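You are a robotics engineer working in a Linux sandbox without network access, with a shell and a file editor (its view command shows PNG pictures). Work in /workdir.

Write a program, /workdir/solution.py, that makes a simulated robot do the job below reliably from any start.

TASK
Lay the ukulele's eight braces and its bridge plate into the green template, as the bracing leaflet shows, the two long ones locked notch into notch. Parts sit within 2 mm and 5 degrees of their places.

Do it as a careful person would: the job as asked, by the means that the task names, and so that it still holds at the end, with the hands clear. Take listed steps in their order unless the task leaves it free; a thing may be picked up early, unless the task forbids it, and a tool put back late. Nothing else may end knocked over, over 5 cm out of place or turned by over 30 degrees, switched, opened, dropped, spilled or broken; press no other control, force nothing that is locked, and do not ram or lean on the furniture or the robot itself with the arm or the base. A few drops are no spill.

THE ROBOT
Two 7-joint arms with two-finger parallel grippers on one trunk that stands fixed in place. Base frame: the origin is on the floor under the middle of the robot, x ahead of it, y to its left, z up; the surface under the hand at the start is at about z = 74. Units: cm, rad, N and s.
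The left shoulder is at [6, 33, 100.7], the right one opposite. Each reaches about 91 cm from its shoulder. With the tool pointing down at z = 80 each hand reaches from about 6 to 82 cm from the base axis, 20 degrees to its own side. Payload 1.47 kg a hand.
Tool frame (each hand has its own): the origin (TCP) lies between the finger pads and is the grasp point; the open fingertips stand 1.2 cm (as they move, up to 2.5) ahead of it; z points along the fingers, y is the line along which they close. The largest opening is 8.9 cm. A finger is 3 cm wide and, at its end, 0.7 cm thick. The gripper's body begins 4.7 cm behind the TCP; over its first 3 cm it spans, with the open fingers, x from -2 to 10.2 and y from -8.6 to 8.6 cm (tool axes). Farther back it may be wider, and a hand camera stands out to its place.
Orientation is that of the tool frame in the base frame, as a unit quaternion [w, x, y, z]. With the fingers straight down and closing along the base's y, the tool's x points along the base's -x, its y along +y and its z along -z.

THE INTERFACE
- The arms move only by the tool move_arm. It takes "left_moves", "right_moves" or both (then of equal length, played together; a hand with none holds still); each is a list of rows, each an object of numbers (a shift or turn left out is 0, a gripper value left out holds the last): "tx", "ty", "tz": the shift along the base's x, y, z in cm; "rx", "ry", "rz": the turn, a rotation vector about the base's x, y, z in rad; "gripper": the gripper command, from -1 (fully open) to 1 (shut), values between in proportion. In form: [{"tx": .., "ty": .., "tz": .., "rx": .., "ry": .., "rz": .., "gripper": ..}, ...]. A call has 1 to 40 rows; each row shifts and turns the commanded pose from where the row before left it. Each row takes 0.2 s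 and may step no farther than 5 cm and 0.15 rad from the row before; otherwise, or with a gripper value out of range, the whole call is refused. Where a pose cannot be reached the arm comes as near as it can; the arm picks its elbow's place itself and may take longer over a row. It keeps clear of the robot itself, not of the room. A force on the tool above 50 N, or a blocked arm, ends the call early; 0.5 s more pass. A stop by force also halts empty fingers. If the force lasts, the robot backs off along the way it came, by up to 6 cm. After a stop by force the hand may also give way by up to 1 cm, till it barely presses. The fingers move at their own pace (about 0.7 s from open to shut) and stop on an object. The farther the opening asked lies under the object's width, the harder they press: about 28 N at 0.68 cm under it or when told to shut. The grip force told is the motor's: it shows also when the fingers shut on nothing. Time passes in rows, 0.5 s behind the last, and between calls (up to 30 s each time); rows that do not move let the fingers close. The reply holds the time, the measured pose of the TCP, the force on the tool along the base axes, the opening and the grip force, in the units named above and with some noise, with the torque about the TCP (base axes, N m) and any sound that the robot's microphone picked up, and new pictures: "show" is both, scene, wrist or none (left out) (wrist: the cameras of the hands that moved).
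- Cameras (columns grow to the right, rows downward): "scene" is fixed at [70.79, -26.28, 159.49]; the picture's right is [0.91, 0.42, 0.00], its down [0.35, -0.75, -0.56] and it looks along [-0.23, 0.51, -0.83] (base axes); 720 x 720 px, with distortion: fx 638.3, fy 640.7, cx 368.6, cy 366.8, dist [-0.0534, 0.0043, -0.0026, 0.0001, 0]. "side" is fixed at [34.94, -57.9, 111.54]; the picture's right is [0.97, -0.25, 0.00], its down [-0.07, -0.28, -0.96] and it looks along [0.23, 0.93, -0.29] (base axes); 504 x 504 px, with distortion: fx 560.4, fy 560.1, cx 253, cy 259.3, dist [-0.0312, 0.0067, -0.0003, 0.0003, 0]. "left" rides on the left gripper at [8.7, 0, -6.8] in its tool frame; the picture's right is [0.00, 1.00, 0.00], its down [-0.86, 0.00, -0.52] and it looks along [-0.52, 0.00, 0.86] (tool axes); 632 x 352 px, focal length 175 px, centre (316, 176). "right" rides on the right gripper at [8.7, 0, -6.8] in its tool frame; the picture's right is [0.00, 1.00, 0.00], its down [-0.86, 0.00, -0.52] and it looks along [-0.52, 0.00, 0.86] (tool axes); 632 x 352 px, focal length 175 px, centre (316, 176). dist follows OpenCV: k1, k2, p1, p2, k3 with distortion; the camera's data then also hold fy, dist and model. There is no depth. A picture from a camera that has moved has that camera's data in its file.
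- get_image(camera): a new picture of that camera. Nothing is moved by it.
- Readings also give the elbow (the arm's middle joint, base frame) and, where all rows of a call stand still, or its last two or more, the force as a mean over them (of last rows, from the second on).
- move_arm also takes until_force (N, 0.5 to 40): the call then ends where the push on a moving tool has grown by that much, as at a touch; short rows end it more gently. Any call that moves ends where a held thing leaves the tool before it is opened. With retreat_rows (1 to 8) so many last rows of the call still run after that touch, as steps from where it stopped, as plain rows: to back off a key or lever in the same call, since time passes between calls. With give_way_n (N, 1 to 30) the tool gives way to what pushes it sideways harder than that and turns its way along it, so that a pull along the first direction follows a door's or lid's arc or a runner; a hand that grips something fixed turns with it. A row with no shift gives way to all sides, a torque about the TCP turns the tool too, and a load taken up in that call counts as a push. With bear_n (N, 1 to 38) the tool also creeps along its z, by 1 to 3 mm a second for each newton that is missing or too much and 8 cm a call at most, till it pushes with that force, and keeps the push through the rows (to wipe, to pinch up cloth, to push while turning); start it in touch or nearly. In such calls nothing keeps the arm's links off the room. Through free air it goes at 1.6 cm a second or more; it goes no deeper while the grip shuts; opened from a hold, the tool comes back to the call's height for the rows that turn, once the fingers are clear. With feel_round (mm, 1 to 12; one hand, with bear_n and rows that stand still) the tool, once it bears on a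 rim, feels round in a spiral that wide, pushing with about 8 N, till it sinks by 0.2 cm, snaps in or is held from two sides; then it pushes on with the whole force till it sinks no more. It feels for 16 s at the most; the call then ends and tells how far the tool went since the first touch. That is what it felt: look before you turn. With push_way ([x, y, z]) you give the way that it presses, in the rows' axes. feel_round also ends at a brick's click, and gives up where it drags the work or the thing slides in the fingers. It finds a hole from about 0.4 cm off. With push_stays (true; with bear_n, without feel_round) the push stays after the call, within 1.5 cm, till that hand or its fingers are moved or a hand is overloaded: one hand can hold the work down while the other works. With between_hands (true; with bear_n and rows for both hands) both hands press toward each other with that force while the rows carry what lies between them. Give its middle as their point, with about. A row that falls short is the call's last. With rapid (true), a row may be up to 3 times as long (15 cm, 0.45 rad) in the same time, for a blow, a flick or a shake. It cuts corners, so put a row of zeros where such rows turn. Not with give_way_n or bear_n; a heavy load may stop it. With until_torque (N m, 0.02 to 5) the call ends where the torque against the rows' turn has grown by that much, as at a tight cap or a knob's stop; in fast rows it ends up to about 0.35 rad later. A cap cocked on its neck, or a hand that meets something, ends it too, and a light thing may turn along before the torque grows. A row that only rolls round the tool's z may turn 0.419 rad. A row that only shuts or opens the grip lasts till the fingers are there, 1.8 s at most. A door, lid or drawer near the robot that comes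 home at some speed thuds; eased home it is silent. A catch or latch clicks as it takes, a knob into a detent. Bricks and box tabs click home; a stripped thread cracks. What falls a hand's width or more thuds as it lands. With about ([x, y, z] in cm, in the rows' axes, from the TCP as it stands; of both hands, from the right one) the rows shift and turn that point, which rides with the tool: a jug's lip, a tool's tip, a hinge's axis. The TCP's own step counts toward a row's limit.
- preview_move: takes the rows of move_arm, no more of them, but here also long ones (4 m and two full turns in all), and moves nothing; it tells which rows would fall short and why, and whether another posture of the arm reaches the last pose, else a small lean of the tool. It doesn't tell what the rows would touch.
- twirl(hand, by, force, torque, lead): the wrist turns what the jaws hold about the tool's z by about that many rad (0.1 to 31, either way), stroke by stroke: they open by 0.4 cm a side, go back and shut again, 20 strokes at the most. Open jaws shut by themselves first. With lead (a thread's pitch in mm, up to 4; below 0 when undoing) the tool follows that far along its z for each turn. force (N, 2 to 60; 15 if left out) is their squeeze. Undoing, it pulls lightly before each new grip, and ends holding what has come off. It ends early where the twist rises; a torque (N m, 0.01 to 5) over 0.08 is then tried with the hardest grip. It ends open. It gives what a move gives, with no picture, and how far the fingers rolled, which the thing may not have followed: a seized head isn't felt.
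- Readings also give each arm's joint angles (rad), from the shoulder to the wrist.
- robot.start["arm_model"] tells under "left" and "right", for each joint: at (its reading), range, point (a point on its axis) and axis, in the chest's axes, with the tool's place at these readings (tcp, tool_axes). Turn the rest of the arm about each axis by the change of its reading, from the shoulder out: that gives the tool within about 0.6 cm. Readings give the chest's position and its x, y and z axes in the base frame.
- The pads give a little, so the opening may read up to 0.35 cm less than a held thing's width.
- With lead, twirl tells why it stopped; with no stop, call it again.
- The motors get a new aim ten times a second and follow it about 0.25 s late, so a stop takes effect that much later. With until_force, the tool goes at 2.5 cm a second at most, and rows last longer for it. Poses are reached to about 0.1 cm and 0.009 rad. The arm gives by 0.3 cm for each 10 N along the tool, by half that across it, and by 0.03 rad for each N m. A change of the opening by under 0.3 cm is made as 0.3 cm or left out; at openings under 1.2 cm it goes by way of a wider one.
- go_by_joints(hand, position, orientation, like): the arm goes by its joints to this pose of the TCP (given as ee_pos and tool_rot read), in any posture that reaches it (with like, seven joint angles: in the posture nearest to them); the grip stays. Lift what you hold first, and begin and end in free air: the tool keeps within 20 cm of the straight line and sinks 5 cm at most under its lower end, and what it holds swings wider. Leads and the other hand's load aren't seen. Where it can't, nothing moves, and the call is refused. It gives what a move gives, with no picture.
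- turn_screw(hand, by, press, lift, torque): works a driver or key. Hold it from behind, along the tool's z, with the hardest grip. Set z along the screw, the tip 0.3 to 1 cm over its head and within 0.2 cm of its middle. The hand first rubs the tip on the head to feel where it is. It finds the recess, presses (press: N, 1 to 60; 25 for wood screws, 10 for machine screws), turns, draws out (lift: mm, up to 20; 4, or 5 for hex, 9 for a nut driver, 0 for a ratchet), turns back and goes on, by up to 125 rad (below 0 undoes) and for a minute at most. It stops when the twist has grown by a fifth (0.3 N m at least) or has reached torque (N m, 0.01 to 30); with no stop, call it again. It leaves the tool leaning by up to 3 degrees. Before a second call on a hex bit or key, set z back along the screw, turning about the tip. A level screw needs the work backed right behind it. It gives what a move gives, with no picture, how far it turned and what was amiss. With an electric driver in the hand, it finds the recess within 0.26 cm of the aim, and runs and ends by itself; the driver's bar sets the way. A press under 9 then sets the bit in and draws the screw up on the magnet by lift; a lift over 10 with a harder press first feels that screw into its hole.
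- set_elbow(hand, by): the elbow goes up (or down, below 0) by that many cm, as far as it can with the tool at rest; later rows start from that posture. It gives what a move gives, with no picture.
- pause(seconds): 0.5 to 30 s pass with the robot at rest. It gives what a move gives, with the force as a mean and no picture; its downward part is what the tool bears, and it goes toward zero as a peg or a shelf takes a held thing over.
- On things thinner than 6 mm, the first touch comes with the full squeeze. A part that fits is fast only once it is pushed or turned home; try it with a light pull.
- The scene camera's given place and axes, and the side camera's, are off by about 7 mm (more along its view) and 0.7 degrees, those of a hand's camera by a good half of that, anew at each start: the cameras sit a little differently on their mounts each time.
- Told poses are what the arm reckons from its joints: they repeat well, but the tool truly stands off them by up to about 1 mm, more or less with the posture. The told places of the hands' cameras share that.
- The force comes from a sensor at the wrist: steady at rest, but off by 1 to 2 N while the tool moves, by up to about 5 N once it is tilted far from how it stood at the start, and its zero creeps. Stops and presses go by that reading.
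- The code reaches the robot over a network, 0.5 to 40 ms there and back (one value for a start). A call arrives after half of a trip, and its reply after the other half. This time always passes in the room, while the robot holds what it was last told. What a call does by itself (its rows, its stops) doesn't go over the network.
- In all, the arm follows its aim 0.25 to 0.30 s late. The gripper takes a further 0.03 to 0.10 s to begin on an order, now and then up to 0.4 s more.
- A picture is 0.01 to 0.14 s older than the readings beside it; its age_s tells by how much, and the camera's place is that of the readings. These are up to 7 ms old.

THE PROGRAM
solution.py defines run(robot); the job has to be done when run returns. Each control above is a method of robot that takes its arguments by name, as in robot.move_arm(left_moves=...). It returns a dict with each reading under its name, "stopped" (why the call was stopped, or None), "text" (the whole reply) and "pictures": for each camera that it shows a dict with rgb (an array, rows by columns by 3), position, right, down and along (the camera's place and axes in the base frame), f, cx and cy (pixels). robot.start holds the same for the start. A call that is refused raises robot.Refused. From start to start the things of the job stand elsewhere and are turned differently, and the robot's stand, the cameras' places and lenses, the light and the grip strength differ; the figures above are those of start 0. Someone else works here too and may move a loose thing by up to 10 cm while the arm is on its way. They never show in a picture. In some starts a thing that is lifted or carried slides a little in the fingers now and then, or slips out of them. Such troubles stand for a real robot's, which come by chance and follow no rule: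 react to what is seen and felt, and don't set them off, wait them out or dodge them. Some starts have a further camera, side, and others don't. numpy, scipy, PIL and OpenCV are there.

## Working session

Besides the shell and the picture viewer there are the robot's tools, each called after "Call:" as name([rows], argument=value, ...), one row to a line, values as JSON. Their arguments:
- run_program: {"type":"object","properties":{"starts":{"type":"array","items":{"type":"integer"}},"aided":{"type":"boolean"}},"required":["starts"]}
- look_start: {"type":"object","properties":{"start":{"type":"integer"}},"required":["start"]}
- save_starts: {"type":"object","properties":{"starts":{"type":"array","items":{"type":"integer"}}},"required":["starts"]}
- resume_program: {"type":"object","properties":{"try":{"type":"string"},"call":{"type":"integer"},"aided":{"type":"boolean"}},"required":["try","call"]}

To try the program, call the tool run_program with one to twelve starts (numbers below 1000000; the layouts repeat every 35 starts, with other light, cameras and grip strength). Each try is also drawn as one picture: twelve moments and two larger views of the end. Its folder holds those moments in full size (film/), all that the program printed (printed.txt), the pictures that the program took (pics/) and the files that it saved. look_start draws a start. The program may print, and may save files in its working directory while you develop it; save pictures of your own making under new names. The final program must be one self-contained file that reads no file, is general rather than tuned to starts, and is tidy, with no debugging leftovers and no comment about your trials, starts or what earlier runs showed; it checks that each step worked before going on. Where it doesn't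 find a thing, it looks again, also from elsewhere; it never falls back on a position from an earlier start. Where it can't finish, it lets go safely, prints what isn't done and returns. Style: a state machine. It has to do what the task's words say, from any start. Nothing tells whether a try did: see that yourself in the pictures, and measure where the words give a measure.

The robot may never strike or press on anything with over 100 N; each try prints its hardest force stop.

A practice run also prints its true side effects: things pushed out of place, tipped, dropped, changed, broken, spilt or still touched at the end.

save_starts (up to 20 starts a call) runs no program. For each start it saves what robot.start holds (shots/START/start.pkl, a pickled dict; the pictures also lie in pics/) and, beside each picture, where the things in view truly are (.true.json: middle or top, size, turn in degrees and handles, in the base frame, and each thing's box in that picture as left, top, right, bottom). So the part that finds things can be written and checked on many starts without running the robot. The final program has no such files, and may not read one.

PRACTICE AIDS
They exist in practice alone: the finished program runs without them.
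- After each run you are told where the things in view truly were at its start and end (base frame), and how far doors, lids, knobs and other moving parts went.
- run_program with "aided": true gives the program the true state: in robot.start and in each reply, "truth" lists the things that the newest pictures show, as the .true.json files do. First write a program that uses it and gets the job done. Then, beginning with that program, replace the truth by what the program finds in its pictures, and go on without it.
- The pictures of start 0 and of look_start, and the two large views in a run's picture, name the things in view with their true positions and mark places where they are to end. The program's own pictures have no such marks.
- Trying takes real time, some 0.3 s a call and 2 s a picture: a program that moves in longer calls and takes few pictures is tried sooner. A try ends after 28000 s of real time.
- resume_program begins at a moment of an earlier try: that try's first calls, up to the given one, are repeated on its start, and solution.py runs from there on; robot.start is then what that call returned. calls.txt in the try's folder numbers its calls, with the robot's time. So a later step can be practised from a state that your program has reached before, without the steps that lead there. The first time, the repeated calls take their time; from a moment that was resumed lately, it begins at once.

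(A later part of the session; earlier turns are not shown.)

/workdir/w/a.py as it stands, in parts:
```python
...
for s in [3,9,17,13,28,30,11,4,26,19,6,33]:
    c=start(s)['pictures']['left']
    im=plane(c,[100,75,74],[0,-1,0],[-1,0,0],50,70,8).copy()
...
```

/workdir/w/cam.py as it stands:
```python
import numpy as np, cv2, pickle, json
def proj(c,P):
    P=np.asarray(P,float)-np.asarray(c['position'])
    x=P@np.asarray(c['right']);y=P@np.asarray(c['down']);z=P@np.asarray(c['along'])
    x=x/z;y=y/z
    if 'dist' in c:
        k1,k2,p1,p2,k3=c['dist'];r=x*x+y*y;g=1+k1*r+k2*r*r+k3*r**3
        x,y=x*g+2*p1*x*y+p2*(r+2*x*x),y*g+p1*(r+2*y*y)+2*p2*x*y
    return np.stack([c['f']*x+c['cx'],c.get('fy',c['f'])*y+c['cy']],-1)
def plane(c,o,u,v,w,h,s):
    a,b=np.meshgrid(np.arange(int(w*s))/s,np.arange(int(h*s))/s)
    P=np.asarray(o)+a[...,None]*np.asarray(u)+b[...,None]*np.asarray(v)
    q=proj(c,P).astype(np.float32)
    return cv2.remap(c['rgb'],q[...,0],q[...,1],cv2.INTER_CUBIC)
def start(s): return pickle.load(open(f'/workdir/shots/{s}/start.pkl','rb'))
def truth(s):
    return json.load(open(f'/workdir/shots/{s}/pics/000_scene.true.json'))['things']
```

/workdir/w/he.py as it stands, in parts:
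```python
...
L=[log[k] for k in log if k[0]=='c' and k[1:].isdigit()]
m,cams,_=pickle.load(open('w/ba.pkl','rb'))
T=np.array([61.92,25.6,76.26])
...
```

```bash
mkdir -p /workdir/src; cd /workdir; cat > src/a_head.py <<'E'
"""Lays the ukulele's braces and bridge plate into the green template."""
from dataclasses import dataclass, replace

import cv2
import numpy as np
from scipy.spatial.transform import Rotation

rad = np.radians
UP = np.array([0.0, 0.0, 1.0])
DOWN = np.diag([-1.0, 1.0, -1.0])


def turn(vector):
    return Rotation.from_rotvec(vector).as_matrix()


def turn_of(matrix):
    return Rotation.from_matrix(matrix).as_rotvec()


def about_z(angle):
    return turn([0.0, 0.0, angle])


def wrap(angle, period=2 * np.pi):
    return (angle + period / 2) % period - period / 2


def unit(angle):
    return np.array([np.cos(angle), np.sin(angle)])


def at(xy, z):
    return np.array([xy[0], xy[1], z], float)


E
cat > src/c_arm.py <<'E'
# ---------------------------------------------------------------- the arms

SHOULDER = {"left": np.array([6.0, 33.0, 100.7]), "right": np.array([6.0, -33.0, 100.7])}
WRIST_MIDDLE = -np.pi          # tool yaw less the arm's heading, with the last joint at zero
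WRIST_RANGE = rad(155)
ARM_REACH = 64.0               # shoulder to wrist joint, not quite stretched


def heading(hand, p):
    return np.arctan2(p[1] - SHOULDER[hand][1], p[0] - SHOULDER[hand][0])


def wound(hand, p, yaw):
    """The same yaw, in the winding that the last joint allows at p."""
    middle = heading(hand, p) + WRIST_MIDDLE
    return middle + wrap(yaw - middle)


def attitude(yaw, tilt=(0.0, 0.0)):
    """Tool axes for a yaw and a lean (about the tool's x and y) off straight down."""
    return about_z(yaw) @ DOWN @ turn([tilt[0], tilt[1], 0.0])


def in_reach(hand, p, yaw, tilt=(0.0, 0.0)):
    if abs(wrap(yaw - heading(hand, p) - WRIST_MIDDLE)) > WRIST_RANGE:
        return False
    axis = attitude(yaw, tilt)[:, 2]
    flange = p - 24.7 * axis - SHOULDER[hand]
    along = flange @ axis
    across = np.linalg.norm(flange - along * axis) - 7.6
    return 30.0 < np.hypot(along, across) < ARM_REACH


def grip_for(opening):
    return float(np.clip(1.0 - opening / 4.44, -1.0, 1.0))


def tip_ahead(opening):
    """How far the fingertips stand ahead of the TCP."""
    return float(np.interp(opening, [0, 1.1, 1.8, 2.6, 4.4, 8.9], [2.43, 2.50, 2.53, 2.51, 2.36, 1.22]))


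class Arm:
    """One arm, moved to absolute poses. Keeps track of the commanded pose."""

    def __init__(self, robot, hand):
        self.robot, self.hand = robot, hand
        self.camera_error = np.zeros(6)
        self.read(robot.start)
        self.resync()

    def read(self, reply):
        self.reply = reply
        w, x, y, z = reply[self.hand + "_tool_rot"]
        self.R = Rotation.from_quat([x, y, z, w]).as_matrix()
        self.p = np.array(reply[self.hand + "_ee_pos"], float)
        self.force = np.array(reply.get(self.hand + "_mean force", reply[self.hand + "_ft_force"]), float)
        self.opening = reply[self.hand + "_opening"]
        self.joints = np.array(reply[self.hand + "_joint angles"], float)

    def resync(self):
        """Takes the measured pose as the commanded one."""
        lean = np.cross(-UP, self.R[:, 2])
        lean *= np.arccos(np.clip(-self.R[2, 2], -1, 1)) / max(np.linalg.norm(lean), 1e-9)
        upright = turn(-lean) @ self.R
        self.aim = self.p.copy()
        self.yaw = wound(self.hand, self.p, np.arctan2(-upright[1, 0], -upright[0, 0]))
        self.tilt = (upright.T @ lean)[:2]

    def rows(self, p, yaw, tilt, step):
        swing = abs(yaw - self.yaw) + np.linalg.norm(tilt - self.tilt)
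        n = max(1, int(np.ceil(max(np.linalg.norm(p - self.aim) / step, swing / 0.14))))
        axes = [attitude(self.yaw + (yaw - self.yaw) * t, self.tilt + (tilt - self.tilt) * t)
                for t in np.linspace(0, 1, n + 1)]
        keys = ("tx", "ty", "tz", "rx", "ry", "rz")
        rows = [dict(zip(keys, map(float, np.r_[(p - self.aim) / n, turn_of(b @ a.T)])))
                for a, b in zip(axes, axes[1:])]
        self.aim, self.yaw, self.tilt = p, yaw, tilt
        return rows

    def send(self, rows, **options):
        """Plays the rows. False where the move was stopped on its way."""
        for first in range(0, len(rows), 40):
            last = first + 40 >= len(rows)
            extra = {k: v for k, v in options.items() if last or k != "show"}
            self.read(self.robot.move_arm(**{self.hand + "_moves": rows[first:first + 40]}, **extra))
            if self.reply["stopped"]:
                self.resync()
                return False
        return True

    def move(self, *poses, step=4.0, opening=None, rest=0, **options):
        """Goes through poses (position, yaw, tilt); what a pose leaves out stays."""
        rows = []
        for pose in poses:
            p, yaw, tilt = (tuple(pose) + (None, None))[:3]
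            p = np.array(p, float)
            rows += self.rows(p, self.yaw if yaw is None else wound(self.hand, p, yaw),
                              self.tilt if tilt is None else np.array(tilt, float), step)
        rows += [{} for _ in range(rest)]
        if opening is not None:
            rows[0]["gripper"] = grip_for(opening)
        return self.send(rows, **options)

    def shift(self, by, **options):
        return self.move((self.aim + by,), **options)

    def set_opening(self, opening, **options):
        return self.send([{"gripper": grip_for(opening)}, {}], **options)

    def set_posture(self, p, yaw, tilt=(0.0, 0.0)):
        """Goes to a pose by the joints, with the elbow upright and the wrist unwound."""
        side = 1.0 if self.hand == "right" else -1.0
        twist = wrap(yaw - heading(self.hand, p) - WRIST_MIDDLE)
        like = [side * heading(self.hand, p), 0.1, 0.0, 1.9, 0.0, 1.1, -side * twist]
        x, y, z, w = Rotation.from_matrix(attitude(yaw, tilt)).as_quat()
        self.read(self.robot.go_by_joints(hand=self.hand, position=[float(v) for v in p],
                                          orientation=[float(v) for v in (w, x, y, z)],
                                          like=[float(v) for v in like]))
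        self.resync()


E
cat > src/dev_log.py <<'E'


# ---- development only
import pickle as _pk, traceback as _tb
class _Proxy:
    def __init__(s, r):
        s.r = r; s.start = r.start; s.Refused = r.Refused; s.log = [('start', {}, dict(r.start), '')]; s.tag = ''
    def __getattr__(s, n):
        f = getattr(s.r, n)
        def g(**k):
            o = f(**k); s.log.append((n, k, dict(o), s.tag)); return o
        return g
_run = run
def run(robot):
    p = _Proxy(robot)
    try:
        _run(p)
    finally:
        _pk.dump(p.log, open('log.pkl', 'wb'))
E
cat > src/x_probe.py <<'E'
def say(a,tag):
    a.robot.log[-1]=a.robot.log[-1][:3]+(tag,)
    print(tag,a.reply['time'],a.p,np.round(a.p-a.aim,2),np.round(turn_of(a.R@attitude(a.yaw,a.tilt).T),3),a.force,a.opening,a.joints,a.reply[a.hand+'_elbow'],(a.reply['stopped'] or '')[:90])
def run(robot):
    L,R=Arm(robot,'left'),Arm(robot,'right')
    R.set_posture([45,-25,98],rad(-90)); say(R,'park')
    L.set_posture([50,30,100],rad(-135)); say(L,'post')
    L.move(([52,48,95],rad(-90),(0,rad(20))),show='wrist',rest=1); say(L,'sv')
    L.move(([55,52,84],rad(-180),(0,0)),opening=2,show='both',rest=1); say(L,'p0')
    L.move(([55,62,84],),step=.3,until_force=3,show='both'); say(L,'p1')
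    L.move(([55,52,84],)); say(L,'b')
    L.move(([55,52,84],None,(rad(30),0)),show='both'); say(L,'roll')
    L.move(([55,64,84],),step=.3,until_force=3,show='both'); say(L,'p2')
    L.move(([55,50,84],)); say(L,'b')
    L.move(([55,50,84],rad(-90),(0,rad(30))),show='both'); say(L,'b')
    L.move(([55,66,84],),step=.3,until_force=3,show='both'); say(L,'p3')
    L.move(([55,50,86],)); say(L,'b')
E
cat src/a_head.py src/c_arm.py src/x_probe.py src/dev_log.py > solution.py; python3 -c "
import numpy as np
exec(open('solution.py').read())
print(attitude(rad(-180),(rad(30),0))[:,2], attitude(rad(-90),(0,rad(30)))[:,2])
for r in (68,70,71,72): print(r,in_reach('left',np.array([6+r,33,77.]),rad(-180)))"
```

```text
[-6.12323400e-17  5.00000000e-01 -8.66025404e-01] [-1.11022302e-16  5.00000000e-01 -8.66025404e-01]
68 True
70 True
71 True
72 False
```

Call:
run_program(starts=[9], aided=true)

```text
start 9: the program ran to its end; ended at 43 s after 12 calls; force stops 0; side effects: none; picture: runs/008_start9/film.png
truly, at the start (base frame, cm): lower cross brace middle [70.9, 61.2, 74.7], turned -176.0 degrees; upper cross brace middle [60.5, 54.1, 74.7], turned -4.0 degrees; transverse bar middle [58.1, 50.5, 74.8], turned -4.0 degrees; neck brace middle [59.8, 46.2, 74.4], turned -10.0 degrees; long tone bar middle [40.2, 0.4, 74.6], turned 94.0 degrees; short tone bar middle [64.6, -4.4, 74.6], turned -87.0 degrees; finger brace middle [55.5, -9.8, 74.5], turned 42.0 degrees; finger brace middle [74.9, -2.1, 74.5], turned 169.0 degrees; bridge plate middle [80.9, -2.8, 75.0], turned -13.0 degrees; white plug middle [52.0, -18.4, 74.5], turned 90.0 degrees; white plug middle [52.0, -22.6, 74.5], turned 90.0 degrees; white lead middle [62.0, -20.4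, 74.2]; yellow plug middle [48.9, -31.9, 74.5], turned 0.0 degrees; yellow plug middle [53.1, -31.9, 74.5], turned 0.0 degrees; yellow lead middle [51.1, -41.0, 74.2]; plate rest middle [80.9, -2.8, 74.4], turned -103.0 degrees
truly, at the end (base frame, cm): lower cross brace middle [70.9, 61.2, 74.7], turned -176.0 degrees; upper cross brace middle [60.5, 54.1, 74.7], turned -4.0 degrees; transverse bar middle [58.1, 50.5, 74.8], turned -4.0 degrees; neck brace middle [59.8, 46.2, 74.4], turned -10.0 degrees; long tone bar middle [40.2, 0.4, 74.6], turned 94.0 degrees; short tone bar middle [64.6, -4.4, 74.6], turned -87.0 degrees; finger brace middle [55.5, -9.8, 74.5], turned 42.0 degrees; finger brace middle [74.9, -2.1, 74.5], turned 169.0 degrees; bridge plate middle [80.9, -2.8, 75.0], turned -13.0 degrees; white plug middle [52.0, -22.6, 74.5], turned 90.0 degrees; yellow plug middle [48.9, -31.9, 74.5], turned 0.0 degrees; white plug middle [52.0, -18.4, 74.5], turned 90.0 degrees; yellow plug middle [53.1, -31.9, 74.5], turned 0.0 degrees; yellow lead middle [51.1, -41.0, 74.2]; white lead middle [62.0, -20.4, 74.2]; bracing leaflet middle [85.9, 25.9, 87.3], turned -89.0 degrees
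park 2.1 [ 44.97 -24.99  97.98] [0. 0. 0.] [-0.  0. -0.] [0.3 0.  0.1] 8.88 [ 0.356 -0.253 -0.143  2.265 -0.038  1.122 -1.335] [4.1, -34.5, 130.42] 
post 7.0 [ 50.    29.97 100.  ] [0. 0. 0.] [ 0. -0. -0.] [ 0.3  0.1 -0.2] 8.88 [ 0.087 -0.115 -0.014  2.073 -0.007  1.183  0.862] [7.81, 32.9, 130.42] 
sv 9.6 [52.01 48.   94.94] [ 0.01  0.   -0.06] [-0.004 -0.004 -0.002] [ 0.   0.1 -0.1] 8.88 [-0.093  0.019 -0.089  2.112 -0.408  0.983  1.611] [11.7, 34.02, 129.91] 
p0 13.1 [54.94 52.06 83.85] [-0.06  0.06 -0.15] [-0.004  0.008  0.002] [-0.1  0.  -0.1] 2.0 [-0.33   0.347 -0.045  1.981  0.023  0.822 -0.386] [20.0, 38.01, 126.5] 
p1 18.8 [54.94 58.9  83.91] [0. 0. 0.] [-0.  0.  0.] [-0.2 -0.7 -0.2] 1.96 [-0.419  0.428 -0.075  1.857  0.038  0.864 -0.518] [21.3, 40.29, 125.18] stopped in row 26 (left hand): the force on the tool changed by as much as was asked; the 
b 19.8 [54.93 52.05 84.  ] [-0.07  0.05  0.  ] [ 0.    -0.002  0.004] [-0.6  0.9 -0.5] 2.0 [-0.326  0.342 -0.049  1.984  0.021  0.82  -0.387] [19.91, 38.0, 126.5] 
roll 21.1 [54.93 52.03 84.04] [-0.07  0.03  0.04] [-0.006 -0.004 -0.001] [-0.1  0.2 -0.3] 2.0 [ 0.014  0.316 -0.246  2.108 -0.681  0.719  0.298] [19.99, 34.08, 126.98] 
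p2 28.7 [55.04 61.9  84.04] [0. 0. 0.] [-0.  0. -0.] [-0.1 -1.  -0.2] 1.96 [-0.138  0.403 -0.297  2.012 -0.649  0.621  0.108] [21.69, 36.7, 125.7] stopped in row 35 (left hand): the force on the tool changed by as much as was asked; the 
b 29.9 [54.88 50.02 84.  ] [-0.12  0.02  0.  ] [ 0.002 -0.     0.   ] [ 0.2  0.7 -0.2] 2.0 [ 0.052  0.307 -0.239  2.121 -0.686  0.742  0.342] [19.69, 33.5, 127.11] 
b 33.8 [54.98 49.97 83.96] [-0.02 -0.03 -0.04] [-0.004 -0.002  0.002] [-0.3  0.2 -0.2] 2.0 [ 0.258  0.333 -0.456  2.119 -0.581  0.714  1.85 ] [20.2, 31.61, 126.79] 
p3 41.5 [54.95 59.98 83.96] [0. 0. 0.] [ 0. -0. -0.] [-0.3 -0.4  0.3] 2.0 [ 0.084  0.414 -0.492  2.044 -0.536  0.606  1.646] [22.19, 34.13, 125.7] stopped in row 36 (left hand): the force on the tool changed by as much as was asked; the 
b 42.8 [54.97 49.99 86.04] [-0.03 -0.01  0.04] [-0.003  0.    -0.001] [ 0.1  0.1 -0.1] 2.0 [ 0.267  0.291 -0.459  2.108 -0.574  0.763  1.824] [19.09, 31.8, 127.38]
```

```bash
cd /workdir; python3 - <<'E'
import sys; sys.path.insert(0,'w')
from cam import *
from scipy.spatial.transform import Rotation as Rot
log=dict(pickle.load(open('runs/005_start0/log.pkl','rb')))
he=pickle.load(open('w/ba.pkl','rb'))[2]
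T={t['name']+str(t['centre'][0]):t for t in truth(0) if 'centre' in t}
P={'ltb_a':'long tone bar55.4','ltb_b':'long tone bar55.4','fb_a':'finger brace62.7','fb_b':'finger brace62.7','stb':'short tone bar38.3','stb2':'short tone bar38.3','nb':'neck brace40.0','nb2':'neck brace40.0','lcb':'lower cross brace50.7','tb':'transverse bar60.4','tb2':'transverse bar60.4','ucb0':'upper cross brace69.0','ucb1':'upper cross brace69.0','ucb2':'upper cross brace69.0'}
ims=[]
for k,n in P.items():
    h,c=list(log[k]['pictures'].items())[0]; c=dict(c)
    if h=='left':
        R=np.stack([c['right'],c['down'],c['along']],1); c['position']=np.array(c['position'])+R@he[:3]; R=R@Rot.from_rotvec(he[3:6]).as_matrix(); c['right'],c['down'],c['along']=R.T
    c['cx']-=.5;c['cy']-=.5
    t=T[n]; a=np.radians(t['yaw']); d=np.array([np.cos(a),np.sin(a),0]); nn=np.array([-d[1],d[0],0]); C=np.array(t['centre']); C[2]=74
    if (np.array(c['position'])-C)@nn<0: nn=-nn
    im=plane(c,C+nn*t['size'][1]/2-12*d+[0,0,2.2],d,[0,0,-1],24,2.8,60)
    im=np.clip(255*(im/255.)**.6*1.2,0,255).astype(np.uint8)
    for s in range(-11,12): cv2.line(im,(int((s+12)*60),0),(int((s+12)*60),8),(255,0,0))
    for z in (0,.5,1,1.5): 
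        for x in range(0,1440,20): cv2.line(im,(x,int((2.2-z)*60)),(x+2,int((2.2-z)*60)),(255,0,0))
    v=np.array(c['position'])-C
    cv2.putText(im,k+' el %.0f'%np.degrees(np.arctan2(v[2],v@nn)),(5,25),0,.6,(255,255,0),2); ims.append(im)
cv2.imwrite('w/a.png',np.vstack(ims)[:,:,::-1])
E
```

```text
(no output)
```

View /workdir/w/a.png

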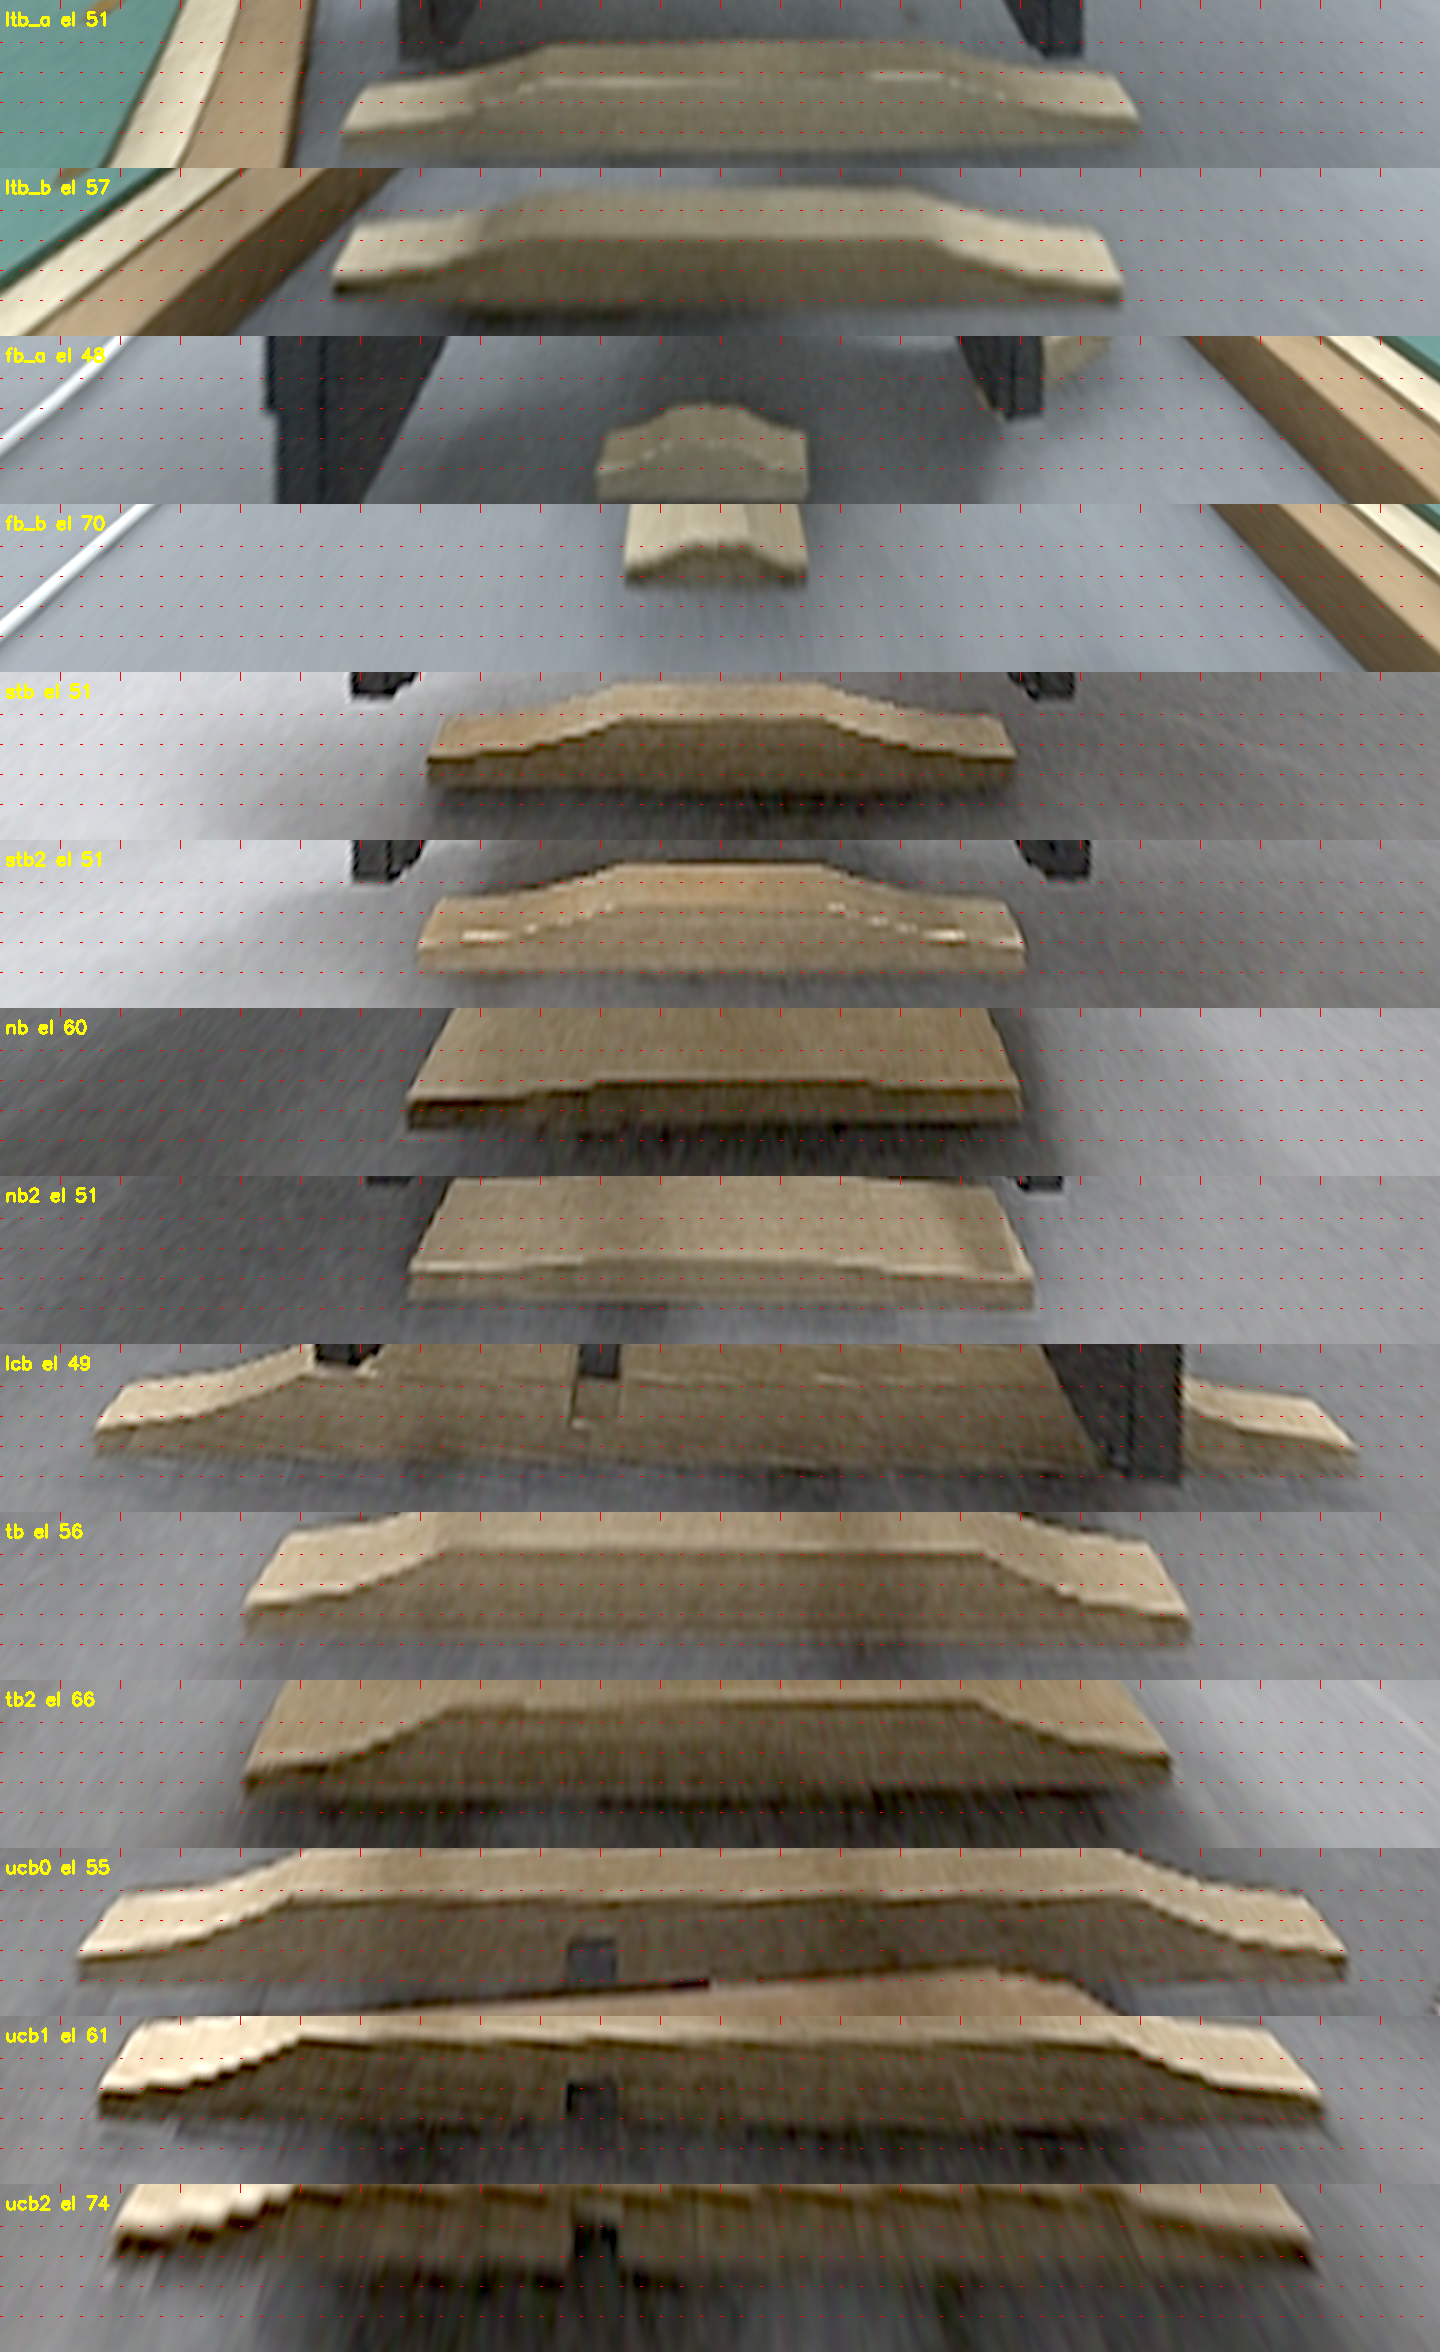

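```bash
cd /workdir; cat > src/b_model.py <<'E'
# ---------------------------------------------------------------- the kit
# Template frame: origin where the two long slots cross, v toward the neck, heights from its top.

SLOT_DEPTH = 0.38
SLOT_PLAY = 0.05               # on each side of a part
TEMPLATE_OVER_TABLE = 2.26
BOARD_OVER_TABLE = 1.6
BOARD = (-13.3, 13.3, -19.4, 17.4, 2.5)      # u from, to; v from, to; corner radius
NOTCH_AT = -2.0                # along a cross brace, from its middle


@dataclass(frozen=True)
class Kind:
    name: str
    length: float
    width: float
    height: float
    end_height: float
    scallop: float             # length of each carved end
    grip_height: float         # of the fingertips over the part's underside
    short_side: float = 0.0    # of the trapezoid plate, which lies toward its +y
    notch: str = ""

    @property
    def handed(self):
        """Whether a half turn makes a difference."""
        return bool(self.notch or self.short_side)

    def top(self, s):
        rise = np.clip((self.length / 2 - np.abs(s)) / self.scallop, 0, 1)
        return self.end_height + (self.height - self.end_height) * rise ** 2

    def corners(self, play=0.0):
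        a, b = self.length / 2 + play, self.width / 2 + play
        if self.short_side:
            return np.array([[-a - 1.4 * play, -b], [a + 1.4 * play, -b],
                             [self.short_side / 2 + 0.4 * play, b], [-self.short_side / 2 - 0.4 * play, b]])
        return np.array([[-a, -b], [a, -b], [a, b], [-a, b]])


LOWER = Kind("lower cross brace", 21.0, 0.7, 1.5, 0.35, 3.5, 0.5, notch="top")
UPPER = Kind("upper cross brace", 21.0, 0.7, 1.5, 0.35, 3.5, 0.5, notch="under")
NECK = Kind("neck brace", 10.4, 1.4, 0.8, 0.45, 3.0, 0.33)
TRANSVERSE = Kind("transverse bar", 15.8, 0.9, 1.6, 0.4, 3.5, 0.5)
PLATE = Kind("bridge plate", 10.8, 2.4, 0.4, 0.4, 1.0, 0.14, short_side=6.0)
LONG_TONE = Kind("long tone bar", 14.0, 0.6, 1.3, 0.4, 3.2, 0.5)
SHORT_TONE = Kind("short tone bar", 10.0, 0.6, 1.2, 0.4, 3.2, 0.5)
FINGER = Kind("finger brace", 3.6, 0.6, 1.0, 0.45, 1.35, 0.42)
REST = Kind("plate rest", 5.4, 4.0, 0.8, 0.8, 1.0, 0.0)


@dataclass(frozen=True)
class Slot:
    kind: Kind
    u: float
    v: float
    angle: float

    def corners(self):
        return self.kind.corners(SLOT_PLAY) @ about_z(self.angle)[:2, :2].T + [self.u, self.v]


SLOTS = (                      # in the leaflet's order
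    Slot(LOWER, 1.414, -1.414, rad(-45)),
    Slot(UPPER, -1.414, -1.414, rad(225)),
    Slot(NECK, 0.0, 13.66, 0.0),
    Slot(TRANSVERSE, 0.0, 10.96, 0.0),
    Slot(PLATE, 0.0, -5.786, 0.0),
    Slot(LONG_TONE, -0.4, -10.97, rad(-14)),
    Slot(SHORT_TONE, -0.6, -14.37, rad(-14)),
    Slot(FINGER, 7.43, -3.79, rad(45)),
    Slot(FINGER, -7.43, -3.79, rad(-45)),
)


@dataclass
class Frame:
    """A place and axes in the base frame."""
    origin: np.ndarray
    axes: np.ndarray

    @staticmethod
    def level(xy, z, yaw):
        return Frame(at(xy, z), about_z(yaw))

    @property
    def yaw(self):
        return float(np.arctan2(self.axes[1, 0], self.axes[0, 0]))

    def out(self, points):
        return points @ self.axes.T + self.origin

    def into(self, points):
        return (points - self.origin) @ self.axes

    def then(self, inner):
        return Frame(self.out(inner.origin), self.axes @ inner.axes)

    def relative(self, other):
        return Frame(self.into(other.origin), self.axes.T @ other.axes)

    def nudged(self, six):
        return self.then(Frame(six[:3], turn(six[3:])))


def rim(corners, spacing, margin=0.0):
    """Points along a polygon's sides, with the outward normals there."""
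    points, normals = [], []
    for a, b in zip(corners, np.roll(corners, -1, axis=0)):
        length = np.linalg.norm(b - a)
        d = (b - a) / length
        s = np.linspace(margin, length - margin, max(3, int(length / spacing)))
        points.append(a + s[:, None] * d)
        normals.append(np.tile([d[1], -d[0]], (len(s), 1)))
    return np.vstack(points), np.vstack(normals)


def outside(corners, points):
    """Distance of points outside a convex polygon (less at its corners, below 0 within)."""
    d = np.roll(corners, -1, axis=0) - corners
    normals = np.stack([d[:, 1], -d[:, 0]], 1) / np.linalg.norm(d, axis=1)[:, None]
    return (points[..., :2] @ normals.T - np.sum(corners * normals, 1)).max(-1)


def outside_board(template, points):
    u0, u1, v0, v1, radius = BOARD
    q = template.into(points)[..., :2] - [(u0 + u1) / 2, (v0 + v1) / 2]
    q = np.abs(q) - [(u1 - u0) / 2 - radius, (v1 - v0) / 2 - radius]
    return np.linalg.norm(np.maximum(q, 0), axis=-1) + np.minimum(q.max(-1), 0) - radius


def flat(points, z=0.0):
    return np.concatenate([points, np.broadcast_to(np.asarray(z, float), points.shape[:-1])[..., None]], -1)


E
cat > src/d_view.py <<'E'
# ---------------------------------------------------------------- pictures

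def sample(image, pixels):
    pixels = np.asarray(pixels, np.float32)
    return cv2.remap(image, pixels[..., 0], pixels[..., 1], cv2.INTER_LINEAR, borderMode=cv2.BORDER_CONSTANT)


class View:
    """A picture of a hand's camera, with the pose that it was taken from."""

    def __init__(self, arm):
        picture = arm.reply["pictures"][arm.hand]
        self.arm = arm
        self.raw = np.asarray(picture["rgb"])
        self.f = picture["f"]
        self.centre = np.array([picture["cx"], picture["cy"]]) - 0.5
        u, _, vt = np.linalg.svd(np.stack([picture["right"], picture["down"], picture["along"]], 1))
        self.told = Frame(np.array(picture["position"], float), u @ vt)
        self.tool = Frame(arm.p, arm.R)
        self.clear = self.past_fingers(arm.opening)

    @property
    def camera(self):
        return self.told.nudged(self.arm.camera_error)

    @property
    def rgb(self):
        return self.raw.astype(np.float32) * self.arm.white_balance

    def project(self, points, camera=None):
        q = (camera or self.camera).into(points)
        return self.f * q[..., :2] / np.maximum(q[..., 2:], 0.05) + self.centre

    def past_fingers(self, opening):
        """1 where the hand itself is not in the way."""
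        clear = np.ones(self.raw.shape[:2], np.uint8)
        tip, half = tip_ahead(opening), opening / 2
        pieces = ([(1.6, half, tip), (1.6, half + 0.8, tip), (1.7, half, tip - 4.5), (1.7, half + 1.0, tip - 4.5)],
                  [(1.7, half, tip - 1.1), (1.7, half + 1.5, tip - 1.1), (2.1, half, tip - 4.5), (2.1, half + 2, tip - 4.2)],
                  [(2.1, half + 2.0, tip - 3.6), (2.1, half, tip - 3.6), (2.1, 0.5, -4.7), (2.1, 5.8 + 0.7 * half, -4.3)])
        for side in (-1, 1):
            for piece in pieces:
                points = np.array([(x * sign, y * side, z) for x, y, z in piece for sign in (-1, 1)])
                hull = cv2.convexHull(self.project(self.tool.out(points)).round().astype(np.int32))
                cv2.fillConvexPoly(clear, hull, 0)
        clear[305:] = 0
        clear[[0, -1]] = clear[:, [0, -1]] = 0
        return cv2.erode(clear, np.ones((5, 5), np.uint8)).astype(np.float32)

    def sees(self, pixels):
        return sample(self.clear, pixels) > 0.99


class Plan:
    """A grid on a level plane, onto which views are laid."""

    def __init__(self, x0, x1, y0, y1, z, cell):
        self.corner, self.cell = np.array([x0, y0]), cell
        self.points = flat(np.stack(np.meshgrid(np.arange(x0, x1, cell), np.arange(y0, y1, cell)), -1), z)

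    def place(self, pixels):
        return self.corner + np.asarray(pixels) * self.cell

    def paint(self, views, usable=None):
        """Colours from the nearest view that sees each cell, and where any does."""
        colours = np.zeros(self.points.shape, np.float32)
        nearest = np.full(self.points.shape[:2], np.inf)
        for view in views:
            pixels = view.project(self.points)
            way = self.points - view.camera.origin
            cost = np.linalg.norm(way, axis=-1) + np.linalg.norm(way[..., :2], axis=-1)
            better = view.sees(pixels) & (cost < nearest)
            if usable:
                better &= usable(view, self.points)
            colours[better] = sample(view.rgb, pixels)[better]
            nearest[better] = cost[better]
        return colours, np.isfinite(nearest)


def hues(rgb):
    """Red over green and green over blue, as logarithms: both 0 on the grey table."""
    r, g, b = np.moveaxis(np.log(rgb + 6.0), -1, 0)
    return r - g, g - b


def edge_steps(image, pixels, normals, reach):
    """Where along each normal the image falls most steeply, and by how much."""
    t = np.arange(-reach - 1, reach + 1.01, 0.25)
    along = normals[:, ::-1] * [-1, 1]
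    lines = pixels[:, None] + t[None, :, None] * normals[:, None]
    profile = sum(sample(image, lines + s * along[:, None]) for s in (-0.7, 0, 0.7)) / 3
    fall, t = profile[:, :-4] - profile[:, 4:], t[2:-2]
    best = np.argmax(fall[:, 2:-2], 1) + 2
    steepest = fall[np.arange(len(pixels)), best]
    weight = np.clip(fall - 0.4 * steepest[:, None], 0, None) * (np.abs(t - t[best][:, None]) <= 1.5)
    return (weight * t).sum(1) / (weight.sum(1) + 1e-9), steepest


def picture_normals(view, points, normals):
    """Pixels of edge points, the edges' normals in the picture, and pixels per cm along these."""
    pixels = view.project(points)
    along = view.project(points + 0.01 * normals[1]) - pixels
    across = (view.project(points + 0.01 * normals[0]) - pixels) / 0.01
    n = along[:, ::-1] * [1, -1] / (np.linalg.norm(along, axis=1)[:, None] + 1e-12)
    scale = np.sum(n * across, 1)
    return pixels, n * np.where(scale < 0, -1, 1)[:, None], np.abs(scale)


def solve(residuals, x, spread, tolerance, rounds=3):
    """Robust least squares, with each unknown held near 0 by its spread."""
    for _ in range(rounds):
        r = residuals(x)
        jacobian = np.stack([(residuals(x + 1e-5 * e) - r) / 1e-5 for e in np.eye(len(x))], 1)
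        weight = 1 / (tolerance ** 2 + r ** 2)
        x = x - np.linalg.solve(jacobian.T @ (jacobian * weight[:, None]) + np.diag(spread ** -2.0),
                                jacobian.T @ (weight * r) + x / spread ** 2)
    return x


# ---------------------------------------------------------------- finding the template

def find_template(views, z):
    """Rough pose of the template, by the pattern of its slots; None if it is not in the views."""
    plan = Plan(20, 100, -30, 70, z, 0.25)
    colours, seen = plan.paint(views)
    green = (np.clip(-hues(colours)[0] / 0.35, 0, 1) * seen).astype(np.float32)
    best = (0.3, None)
    for yaw in rad(np.arange(-180, 180, 2.0)):
        slots = np.zeros((145, 145), np.uint8)
        for slot in SLOTS:
            corners = slot.corners() @ about_z(yaw)[:2, :2].T / plan.cell + 72
            cv2.fillConvexPoly(slots, (corners * 16).round().astype(np.int32), 1, shift=4)
        around = cv2.dilate(slots, np.ones((5, 5), np.uint8)) - slots
        pattern = (around / around.sum() - slots / slots.sum()).astype(np.float32)
        _, score, _, where = cv2.minMaxLoc(cv2.matchTemplate(green, pattern, cv2.TM_CCORR))
        if score > best[0]:
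            best = (score, Frame.level(plan.place(np.add(where, 72)), z, yaw))
    return best[1]


def slot_edges(view, template, slots, reach):
    """The edges of the slots' pale floors in a view: template points, pixels found, normals."""
    points, normals, spans = [], [], []
    for slot in slots:
        corners = slot.corners()
        p, n = rim(corners, 0.25, 0.2)
        alone = np.all([outside(other.corners(), p) > 0.45 for other in SLOTS if other is not slot], 0)
        points.append(p[alone])
        normals.append(n[alone])
        spans.append(np.ptp(corners @ n[alone].T, axis=0))
    p, n, span = flat(np.vstack(points)), flat(np.vstack(normals)), np.concatenate(spans)
    way = p - template.into(view.camera.origin)
    slope = np.sum(way * n, 1) / -way[:, 2]
    p[slope > 0, 2] = -0.33                      # on a far side the floor ends at the wall's foot
    pixels, m, scale = picture_normals(view, template.out(p), (n @ template.axes.T, np.cross(UP, n) @ template.axes.T))
    usable = view.sees(pixels[None])[0] & ((span - 0.33 * np.abs(slope)) * scale > 2.5)
    usable &= np.linalg.norm(way[:, :2], axis=1) < -1.6 * way[:, 2]
    if not usable.any():
        return p[usable], pixels[usable], m[usable]
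    p, pixels, m = p[usable], pixels[usable], m[usable]
    offset, step = edge_steps(view.rgb[..., 0], pixels, m, reach)
    found = step > 8
    return p[found], (pixels + offset[:, None] * m)[found], m[found]


def calibrate(views, template, spread):
    """Fits one camera's mounting and the template's pose to the views.

    Gives the template and the share of the slots' edges that agree with it."""
    arm, x = views[0].arm, np.zeros(13)
    first = arm.camera_error.copy()
    spread = np.r_[[0.5] * 3, [0.012] * 3, spread, 1.0]
    for reach in (7, 5, 3, 2, 1.5):
        edges = [slot_edges(view, template.nudged(x[6:12]), SLOTS, reach) for view in views]

        def residuals(x):
            frame = template.nudged(x[6:12])
            return np.concatenate([np.sum((view.project(frame.out(p), view.told.nudged(first + x[:6])) - q) * m, 1)
                                   for view, (p, q, m) in zip(views, edges)]) + x[12]

        x = solve(residuals, x, spread, reach / 3)
        arm.camera_error = first + x[:6]
    r = residuals(x)
    return template.nudged(x[6:12]), float(np.sum(np.abs(r) < 0.8) / max(len(r), 200))


E
sed -i 's/        self.camera_error = np.zeros(6)/        self.camera_error = np.zeros(6)\n        self.white_balance = np.ones(3, np.float32)/' src/c_arm.py
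cat > w/t1.py <<'E'
import sys,time; sys.path.insert(0,'w')
from cam import start,truth
exec(''.join(open('src/'+f).read() for f in ['a_head.py','b_model.py','c_arm.py','d_view.py']))
class Rb: pass
ims=[]
for s in range(35):
    r=Rb(); r.start=start(s); L=Arm(r,'left'); v=View(L)
    t0=time.time(); T=find_template([v],76.26); t1=time.time()
    if T is None: print(s,None); continue
    T2,q=calibrate([v],T,[1,1,.01,1e-5,1e-5,.05])
    print(s,T.origin,np.degrees(T.yaw).round(1),T2.origin.round(2),np.degrees(T2.yaw).round(2),round(q,2),round(t1-t0,2),round(time.time()-t1,2),[t['foot_top_z'][0] for t in truth(s) if 'tone' in t['name']][:1])
    if s<2: ims.append((v.raw*(0.5+0.5*v.clear[...,None])+60*(1-v.clear[...,None])).astype(np.uint8))
E
python3 w/t1.py
```

```text
0 [62.   25.75 76.26] 0.0 [62.02 25.75 76.26] -0.21 1.0 0.21 0.04 [74.0]
1 [62.25 26.   76.26] 0.0 [62.22 25.98 76.26] -0.15 1.0 0.21 0.04 [74.0]
2 [61.75 26.   76.26] 0.0 [61.89 25.97 76.26] 0.17 1.0 0.2 0.04 [74.0]
3 [62.5  24.75 76.26] 0.0 [62.05 25.33 76.26] -0.89 1.0 0.2 0.04 [74.0]
4 [61.25 25.75 76.26] 0.0 [61.75 25.88 76.26] 0.05 1.0 0.2 0.04 [74.0]
5 None
6 [62.   25.75 76.26] 0.0 [62.08 25.67 76.26] -0.1 1.0 0.2 0.04 [74.0]
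7 [61.75 30.75 76.26] 0.0 [61.91 30.83 76.26] 0.14 0.99 0.2 0.04 [74.0]
8 [62.75 25.5  76.26] 0.0 [62.6  25.62 76.26] 0.05 1.0 0.21 0.04 [74.0]
9 [62.   25.75 76.26] 0.0 [62.29 25.62 76.26] 0.33 1.0 0.21 0.04 [74.0]
10 [61.75 25.75 76.26] 0.0 [61.63 25.87 76.26] -0.2 1.0 0.2 0.04 [74.0]
11 [61.5  31.75 76.26] 0.0 [61.77 31.45 76.26] 0.51 0.98 0.2 0.04 [74.0]
12 [61.75 25.75 76.26] 0.0 [61.79 25.67 76.26] -0.0 1.0 0.2 0.04 [74.0]
13 [61.25 31.   76.26] 0.0 [62.08 30.87 76.26] -0.07 1.0 0.2 0.04 [74.0]
14 [61.5  25.25 76.26] 0.0 [61.59 25.5  76.26] -0.33 1.0 0.2 0.04 [74.0]
15 [61.75 26.   76.26] 0.0 [62.52 25.71 76.26] 0.17 1.0 0.21 0.04 [74.0]
16 [62.   25.   76.26] 0.0 [61.34 25.68 76.26] 0.15 1.0 0.21 0.04 [74.0]
17 [62.5  24.75 76.26] 0.0 [62.36 25.08 76.26] -0.18 1.0 0.2 0.04 [74.0]
18 [62.   25.5  76.26] 0.0 [61.73 25.67 76.26] 0.28 1.0 0.21 0.04 [74.0]
19 [62.5  25.   76.26] 0.0 [62.26 25.45 76.26] -0.24 1.0 0.21 0.04 [74.0]
20 [62.   26.25 76.26] 0.0 [62.04 25.89 76.26] -0.03 1.0 0.2 0.04 [74.0]
21 [62.5  30.5  76.26] 0.0 [62.31 30.74 76.26] 0.19 1.0 0.21 0.04 [74.0]
22 [62.   25.5  76.26] 0.0 [61.48 25.81 76.26] 0.09 0.99 0.21 0.04 [74.0]
23 [61.5  25.75 76.26] 0.0 [61.9  25.46 76.26] 0.06 0.98 0.21 0.04 [74.0]
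24 [62.25 26.25 76.26] 0.0 [62.1  26.24 76.26] 0.18 1.0 0.2 0.04 [74.0]
25 [62.25 26.25 76.26] 0.0 [61.75 26.19 76.26] 0.39 1.0 0.21 0.04 [74.0]
26 [61.5  25.25 76.26] 0.0 [61.61 25.27 76.26] -0.56 1.0 0.2 0.04 [74.0]
27 [61.   30.5  76.26] 0.0 [62.01 30.06 76.26] -0.12 1.0 0.21 0.04 [74.0]
28 [62.   25.75 76.26] 0.0 [61.93 25.95 76.26] 0.24 1.0 0.2 0.04 [74.0]
29 [61.25 26.5  76.26] 0.0 [62.01 26.09 76.26] 0.34 0.99 0.2 0.04 [74.0]
30 [62.   31.25 76.26] 0.0 [62.07 31.32 76.26] 0.45 1.0 0.2 0.04 [74.0]
31 [61.75 26.25 76.26] 0.0 [62.   26.15 76.26] 0.56 1.0 0.21 0.04 [74.0]
32 [61.5  30.25 76.26] 0.0 [61.77 30.26 76.26] -0.18 1.0 0.21 0.04 [74.0]
33 [61.5  30.75 76.26] 0.0 [61.47 30.96 76.26] -0.08 0.99 0.21 0.04 [74.0]
34 [61.5  25.25 76.26] 0.0 [61.85 25.38 76.26] 0.12 1.0 0.21 0.04 [74.0]
```

```bash
cd /workdir; python3 - <<'E'
s=open('src/d_view.py').read()
s=s.replace("green = (np.clip(-hues(colours)[0] / 0.35, 0, 1) * seen).astype(np.float32)\n    best = (0.3, None)","green = (np.clip(-hues(colours)[0], -0.4, 0.7) * seen).astype(np.float32)\n    best = (0.15, None)")
open('src/d_view.py','w').write(s)
E
python3 w/t1.py | awk '{print $1,$2,$3,$5}' | tr '\n' ';'
cat > src/x_survey.py <<'E'
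def say(a,tag):
    a.robot.log[-1]=a.robot.log[-1][:3]+(tag,)
    if a.reply['stopped'] or np.linalg.norm(a.p-a.aim)>.3: print(tag,a.reply['time'],a.p,np.round(a.p-a.aim,2),a.joints,a.reply[a.hand+'_elbow'],(a.reply['stopped'] or '')[:90])
def look(a,cam,yaw,pitch,tag):
    tilt=(0,rad(pitch)); yaw=rad(yaw)
    a.move((np.array(cam)-attitude(yaw,tilt)@[8.7,0,-6.8],yaw,tilt),show='wrist',rest=1); say(a,tag); return View(a)
def run(robot):
    L,R=Arm(robot,'left'),Arm(robot,'right')
    T=find_template([View(L)],76.26); x,y,_=T.origin
    R.set_posture([45,-22,98],rad(-90)); say(R,'park')
    L.set_posture([50,y,98],rad(-90)); say(L,'post')
    look(L,[x-2,y+27,100],-90,20,'sL')
    look(L,[x-22,y+22,100],-135,20,'sL')
    look(L,[x-22,y-3,100],-180,20,'sL')
    look(L,[x+2,y-17,100],-225,20,'sL')
    look(L,[x-6,y-6,95],-310,0,'c')
    look(L,[x+6,y-6,95],-225,0,'c')
    look(L,[x+3,y,97],-180,25,'c')
    look(L,[x+6,y+5,95],-135,0,'c')
    look(L,[x-6,y+5,95],-45,0,'c')
    L.move(([x+7,y+3,81],rad(-135),(0,0)),opening=0)
    L.move(([x+7,y+3,79.4],))
    L.move(([x+7,y+3,78.0],),step=.12,until_force=3,rest=0); z=L.p[2]; f=L.force[2]
    L.move(([x-12,y+10,98],),opening=8.9)
    print('touch',z-tip_ahead(0),f)
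    look(R,[44,-3,100],-90,20,'sR')
    look(R,[54,y-14,98],-90,20,'cR')
    look(R,[56,y-16,96],-135,25,'cR')
    look(R,[76,-6,97],-160,20,'sR')
    look(R,[62,-10,100],-90,20,'sR')
E
cat src/a_head.py src/b_model.py src/c_arm.py src/d_view.py src/x_survey.py src/dev_log.py > solution.py
```

```text
0 [62. 25.75 0.0;1 [62.25 26. 0.0;2 [61.75 26. 0.0;3 [62.5 25. 0.0;4 [61.25 25.75 0.0;5 [61. 25.5 0.0;6 [62. 25.75 0.0;7 [61.75 30.75 0.0;8 [62.75 25.5 0.0;9 [62. 25.75 0.0;10 [61.75 25.75 0.0;11 [61.5 31.75 0.0;12 [61.75 25.75 0.0;13 [61.25 31. 0.0;14 [61.5 25.25 0.0;15 [61.75 26. 0.0;16 [62. 25. 0.0;17 [62.5 24.75 0.0;18 [62. 25.5 0.0;19 [62.25 25.25 0.0;20 [62. 26. 0.0;21 [62.5 30.5 0.0;22 [62. 25.5 0.0;23 [61.5 25.75 0.0;24 [62.25 26.25 0.0;25 [62.25 26.25 0.0;26 [61.5 25.25 0.0;27 [61. 30.5 0.0;28 [61.75 26. 0.0;29 [61.25 26.25 0.0;30 [62. 31.25 0.0;31 [61.75 26.25 0.0;32 [61.5 30.25 0.0;33 [61.5 30.75 0.0;34 [61.5 25.25 0.0;
```

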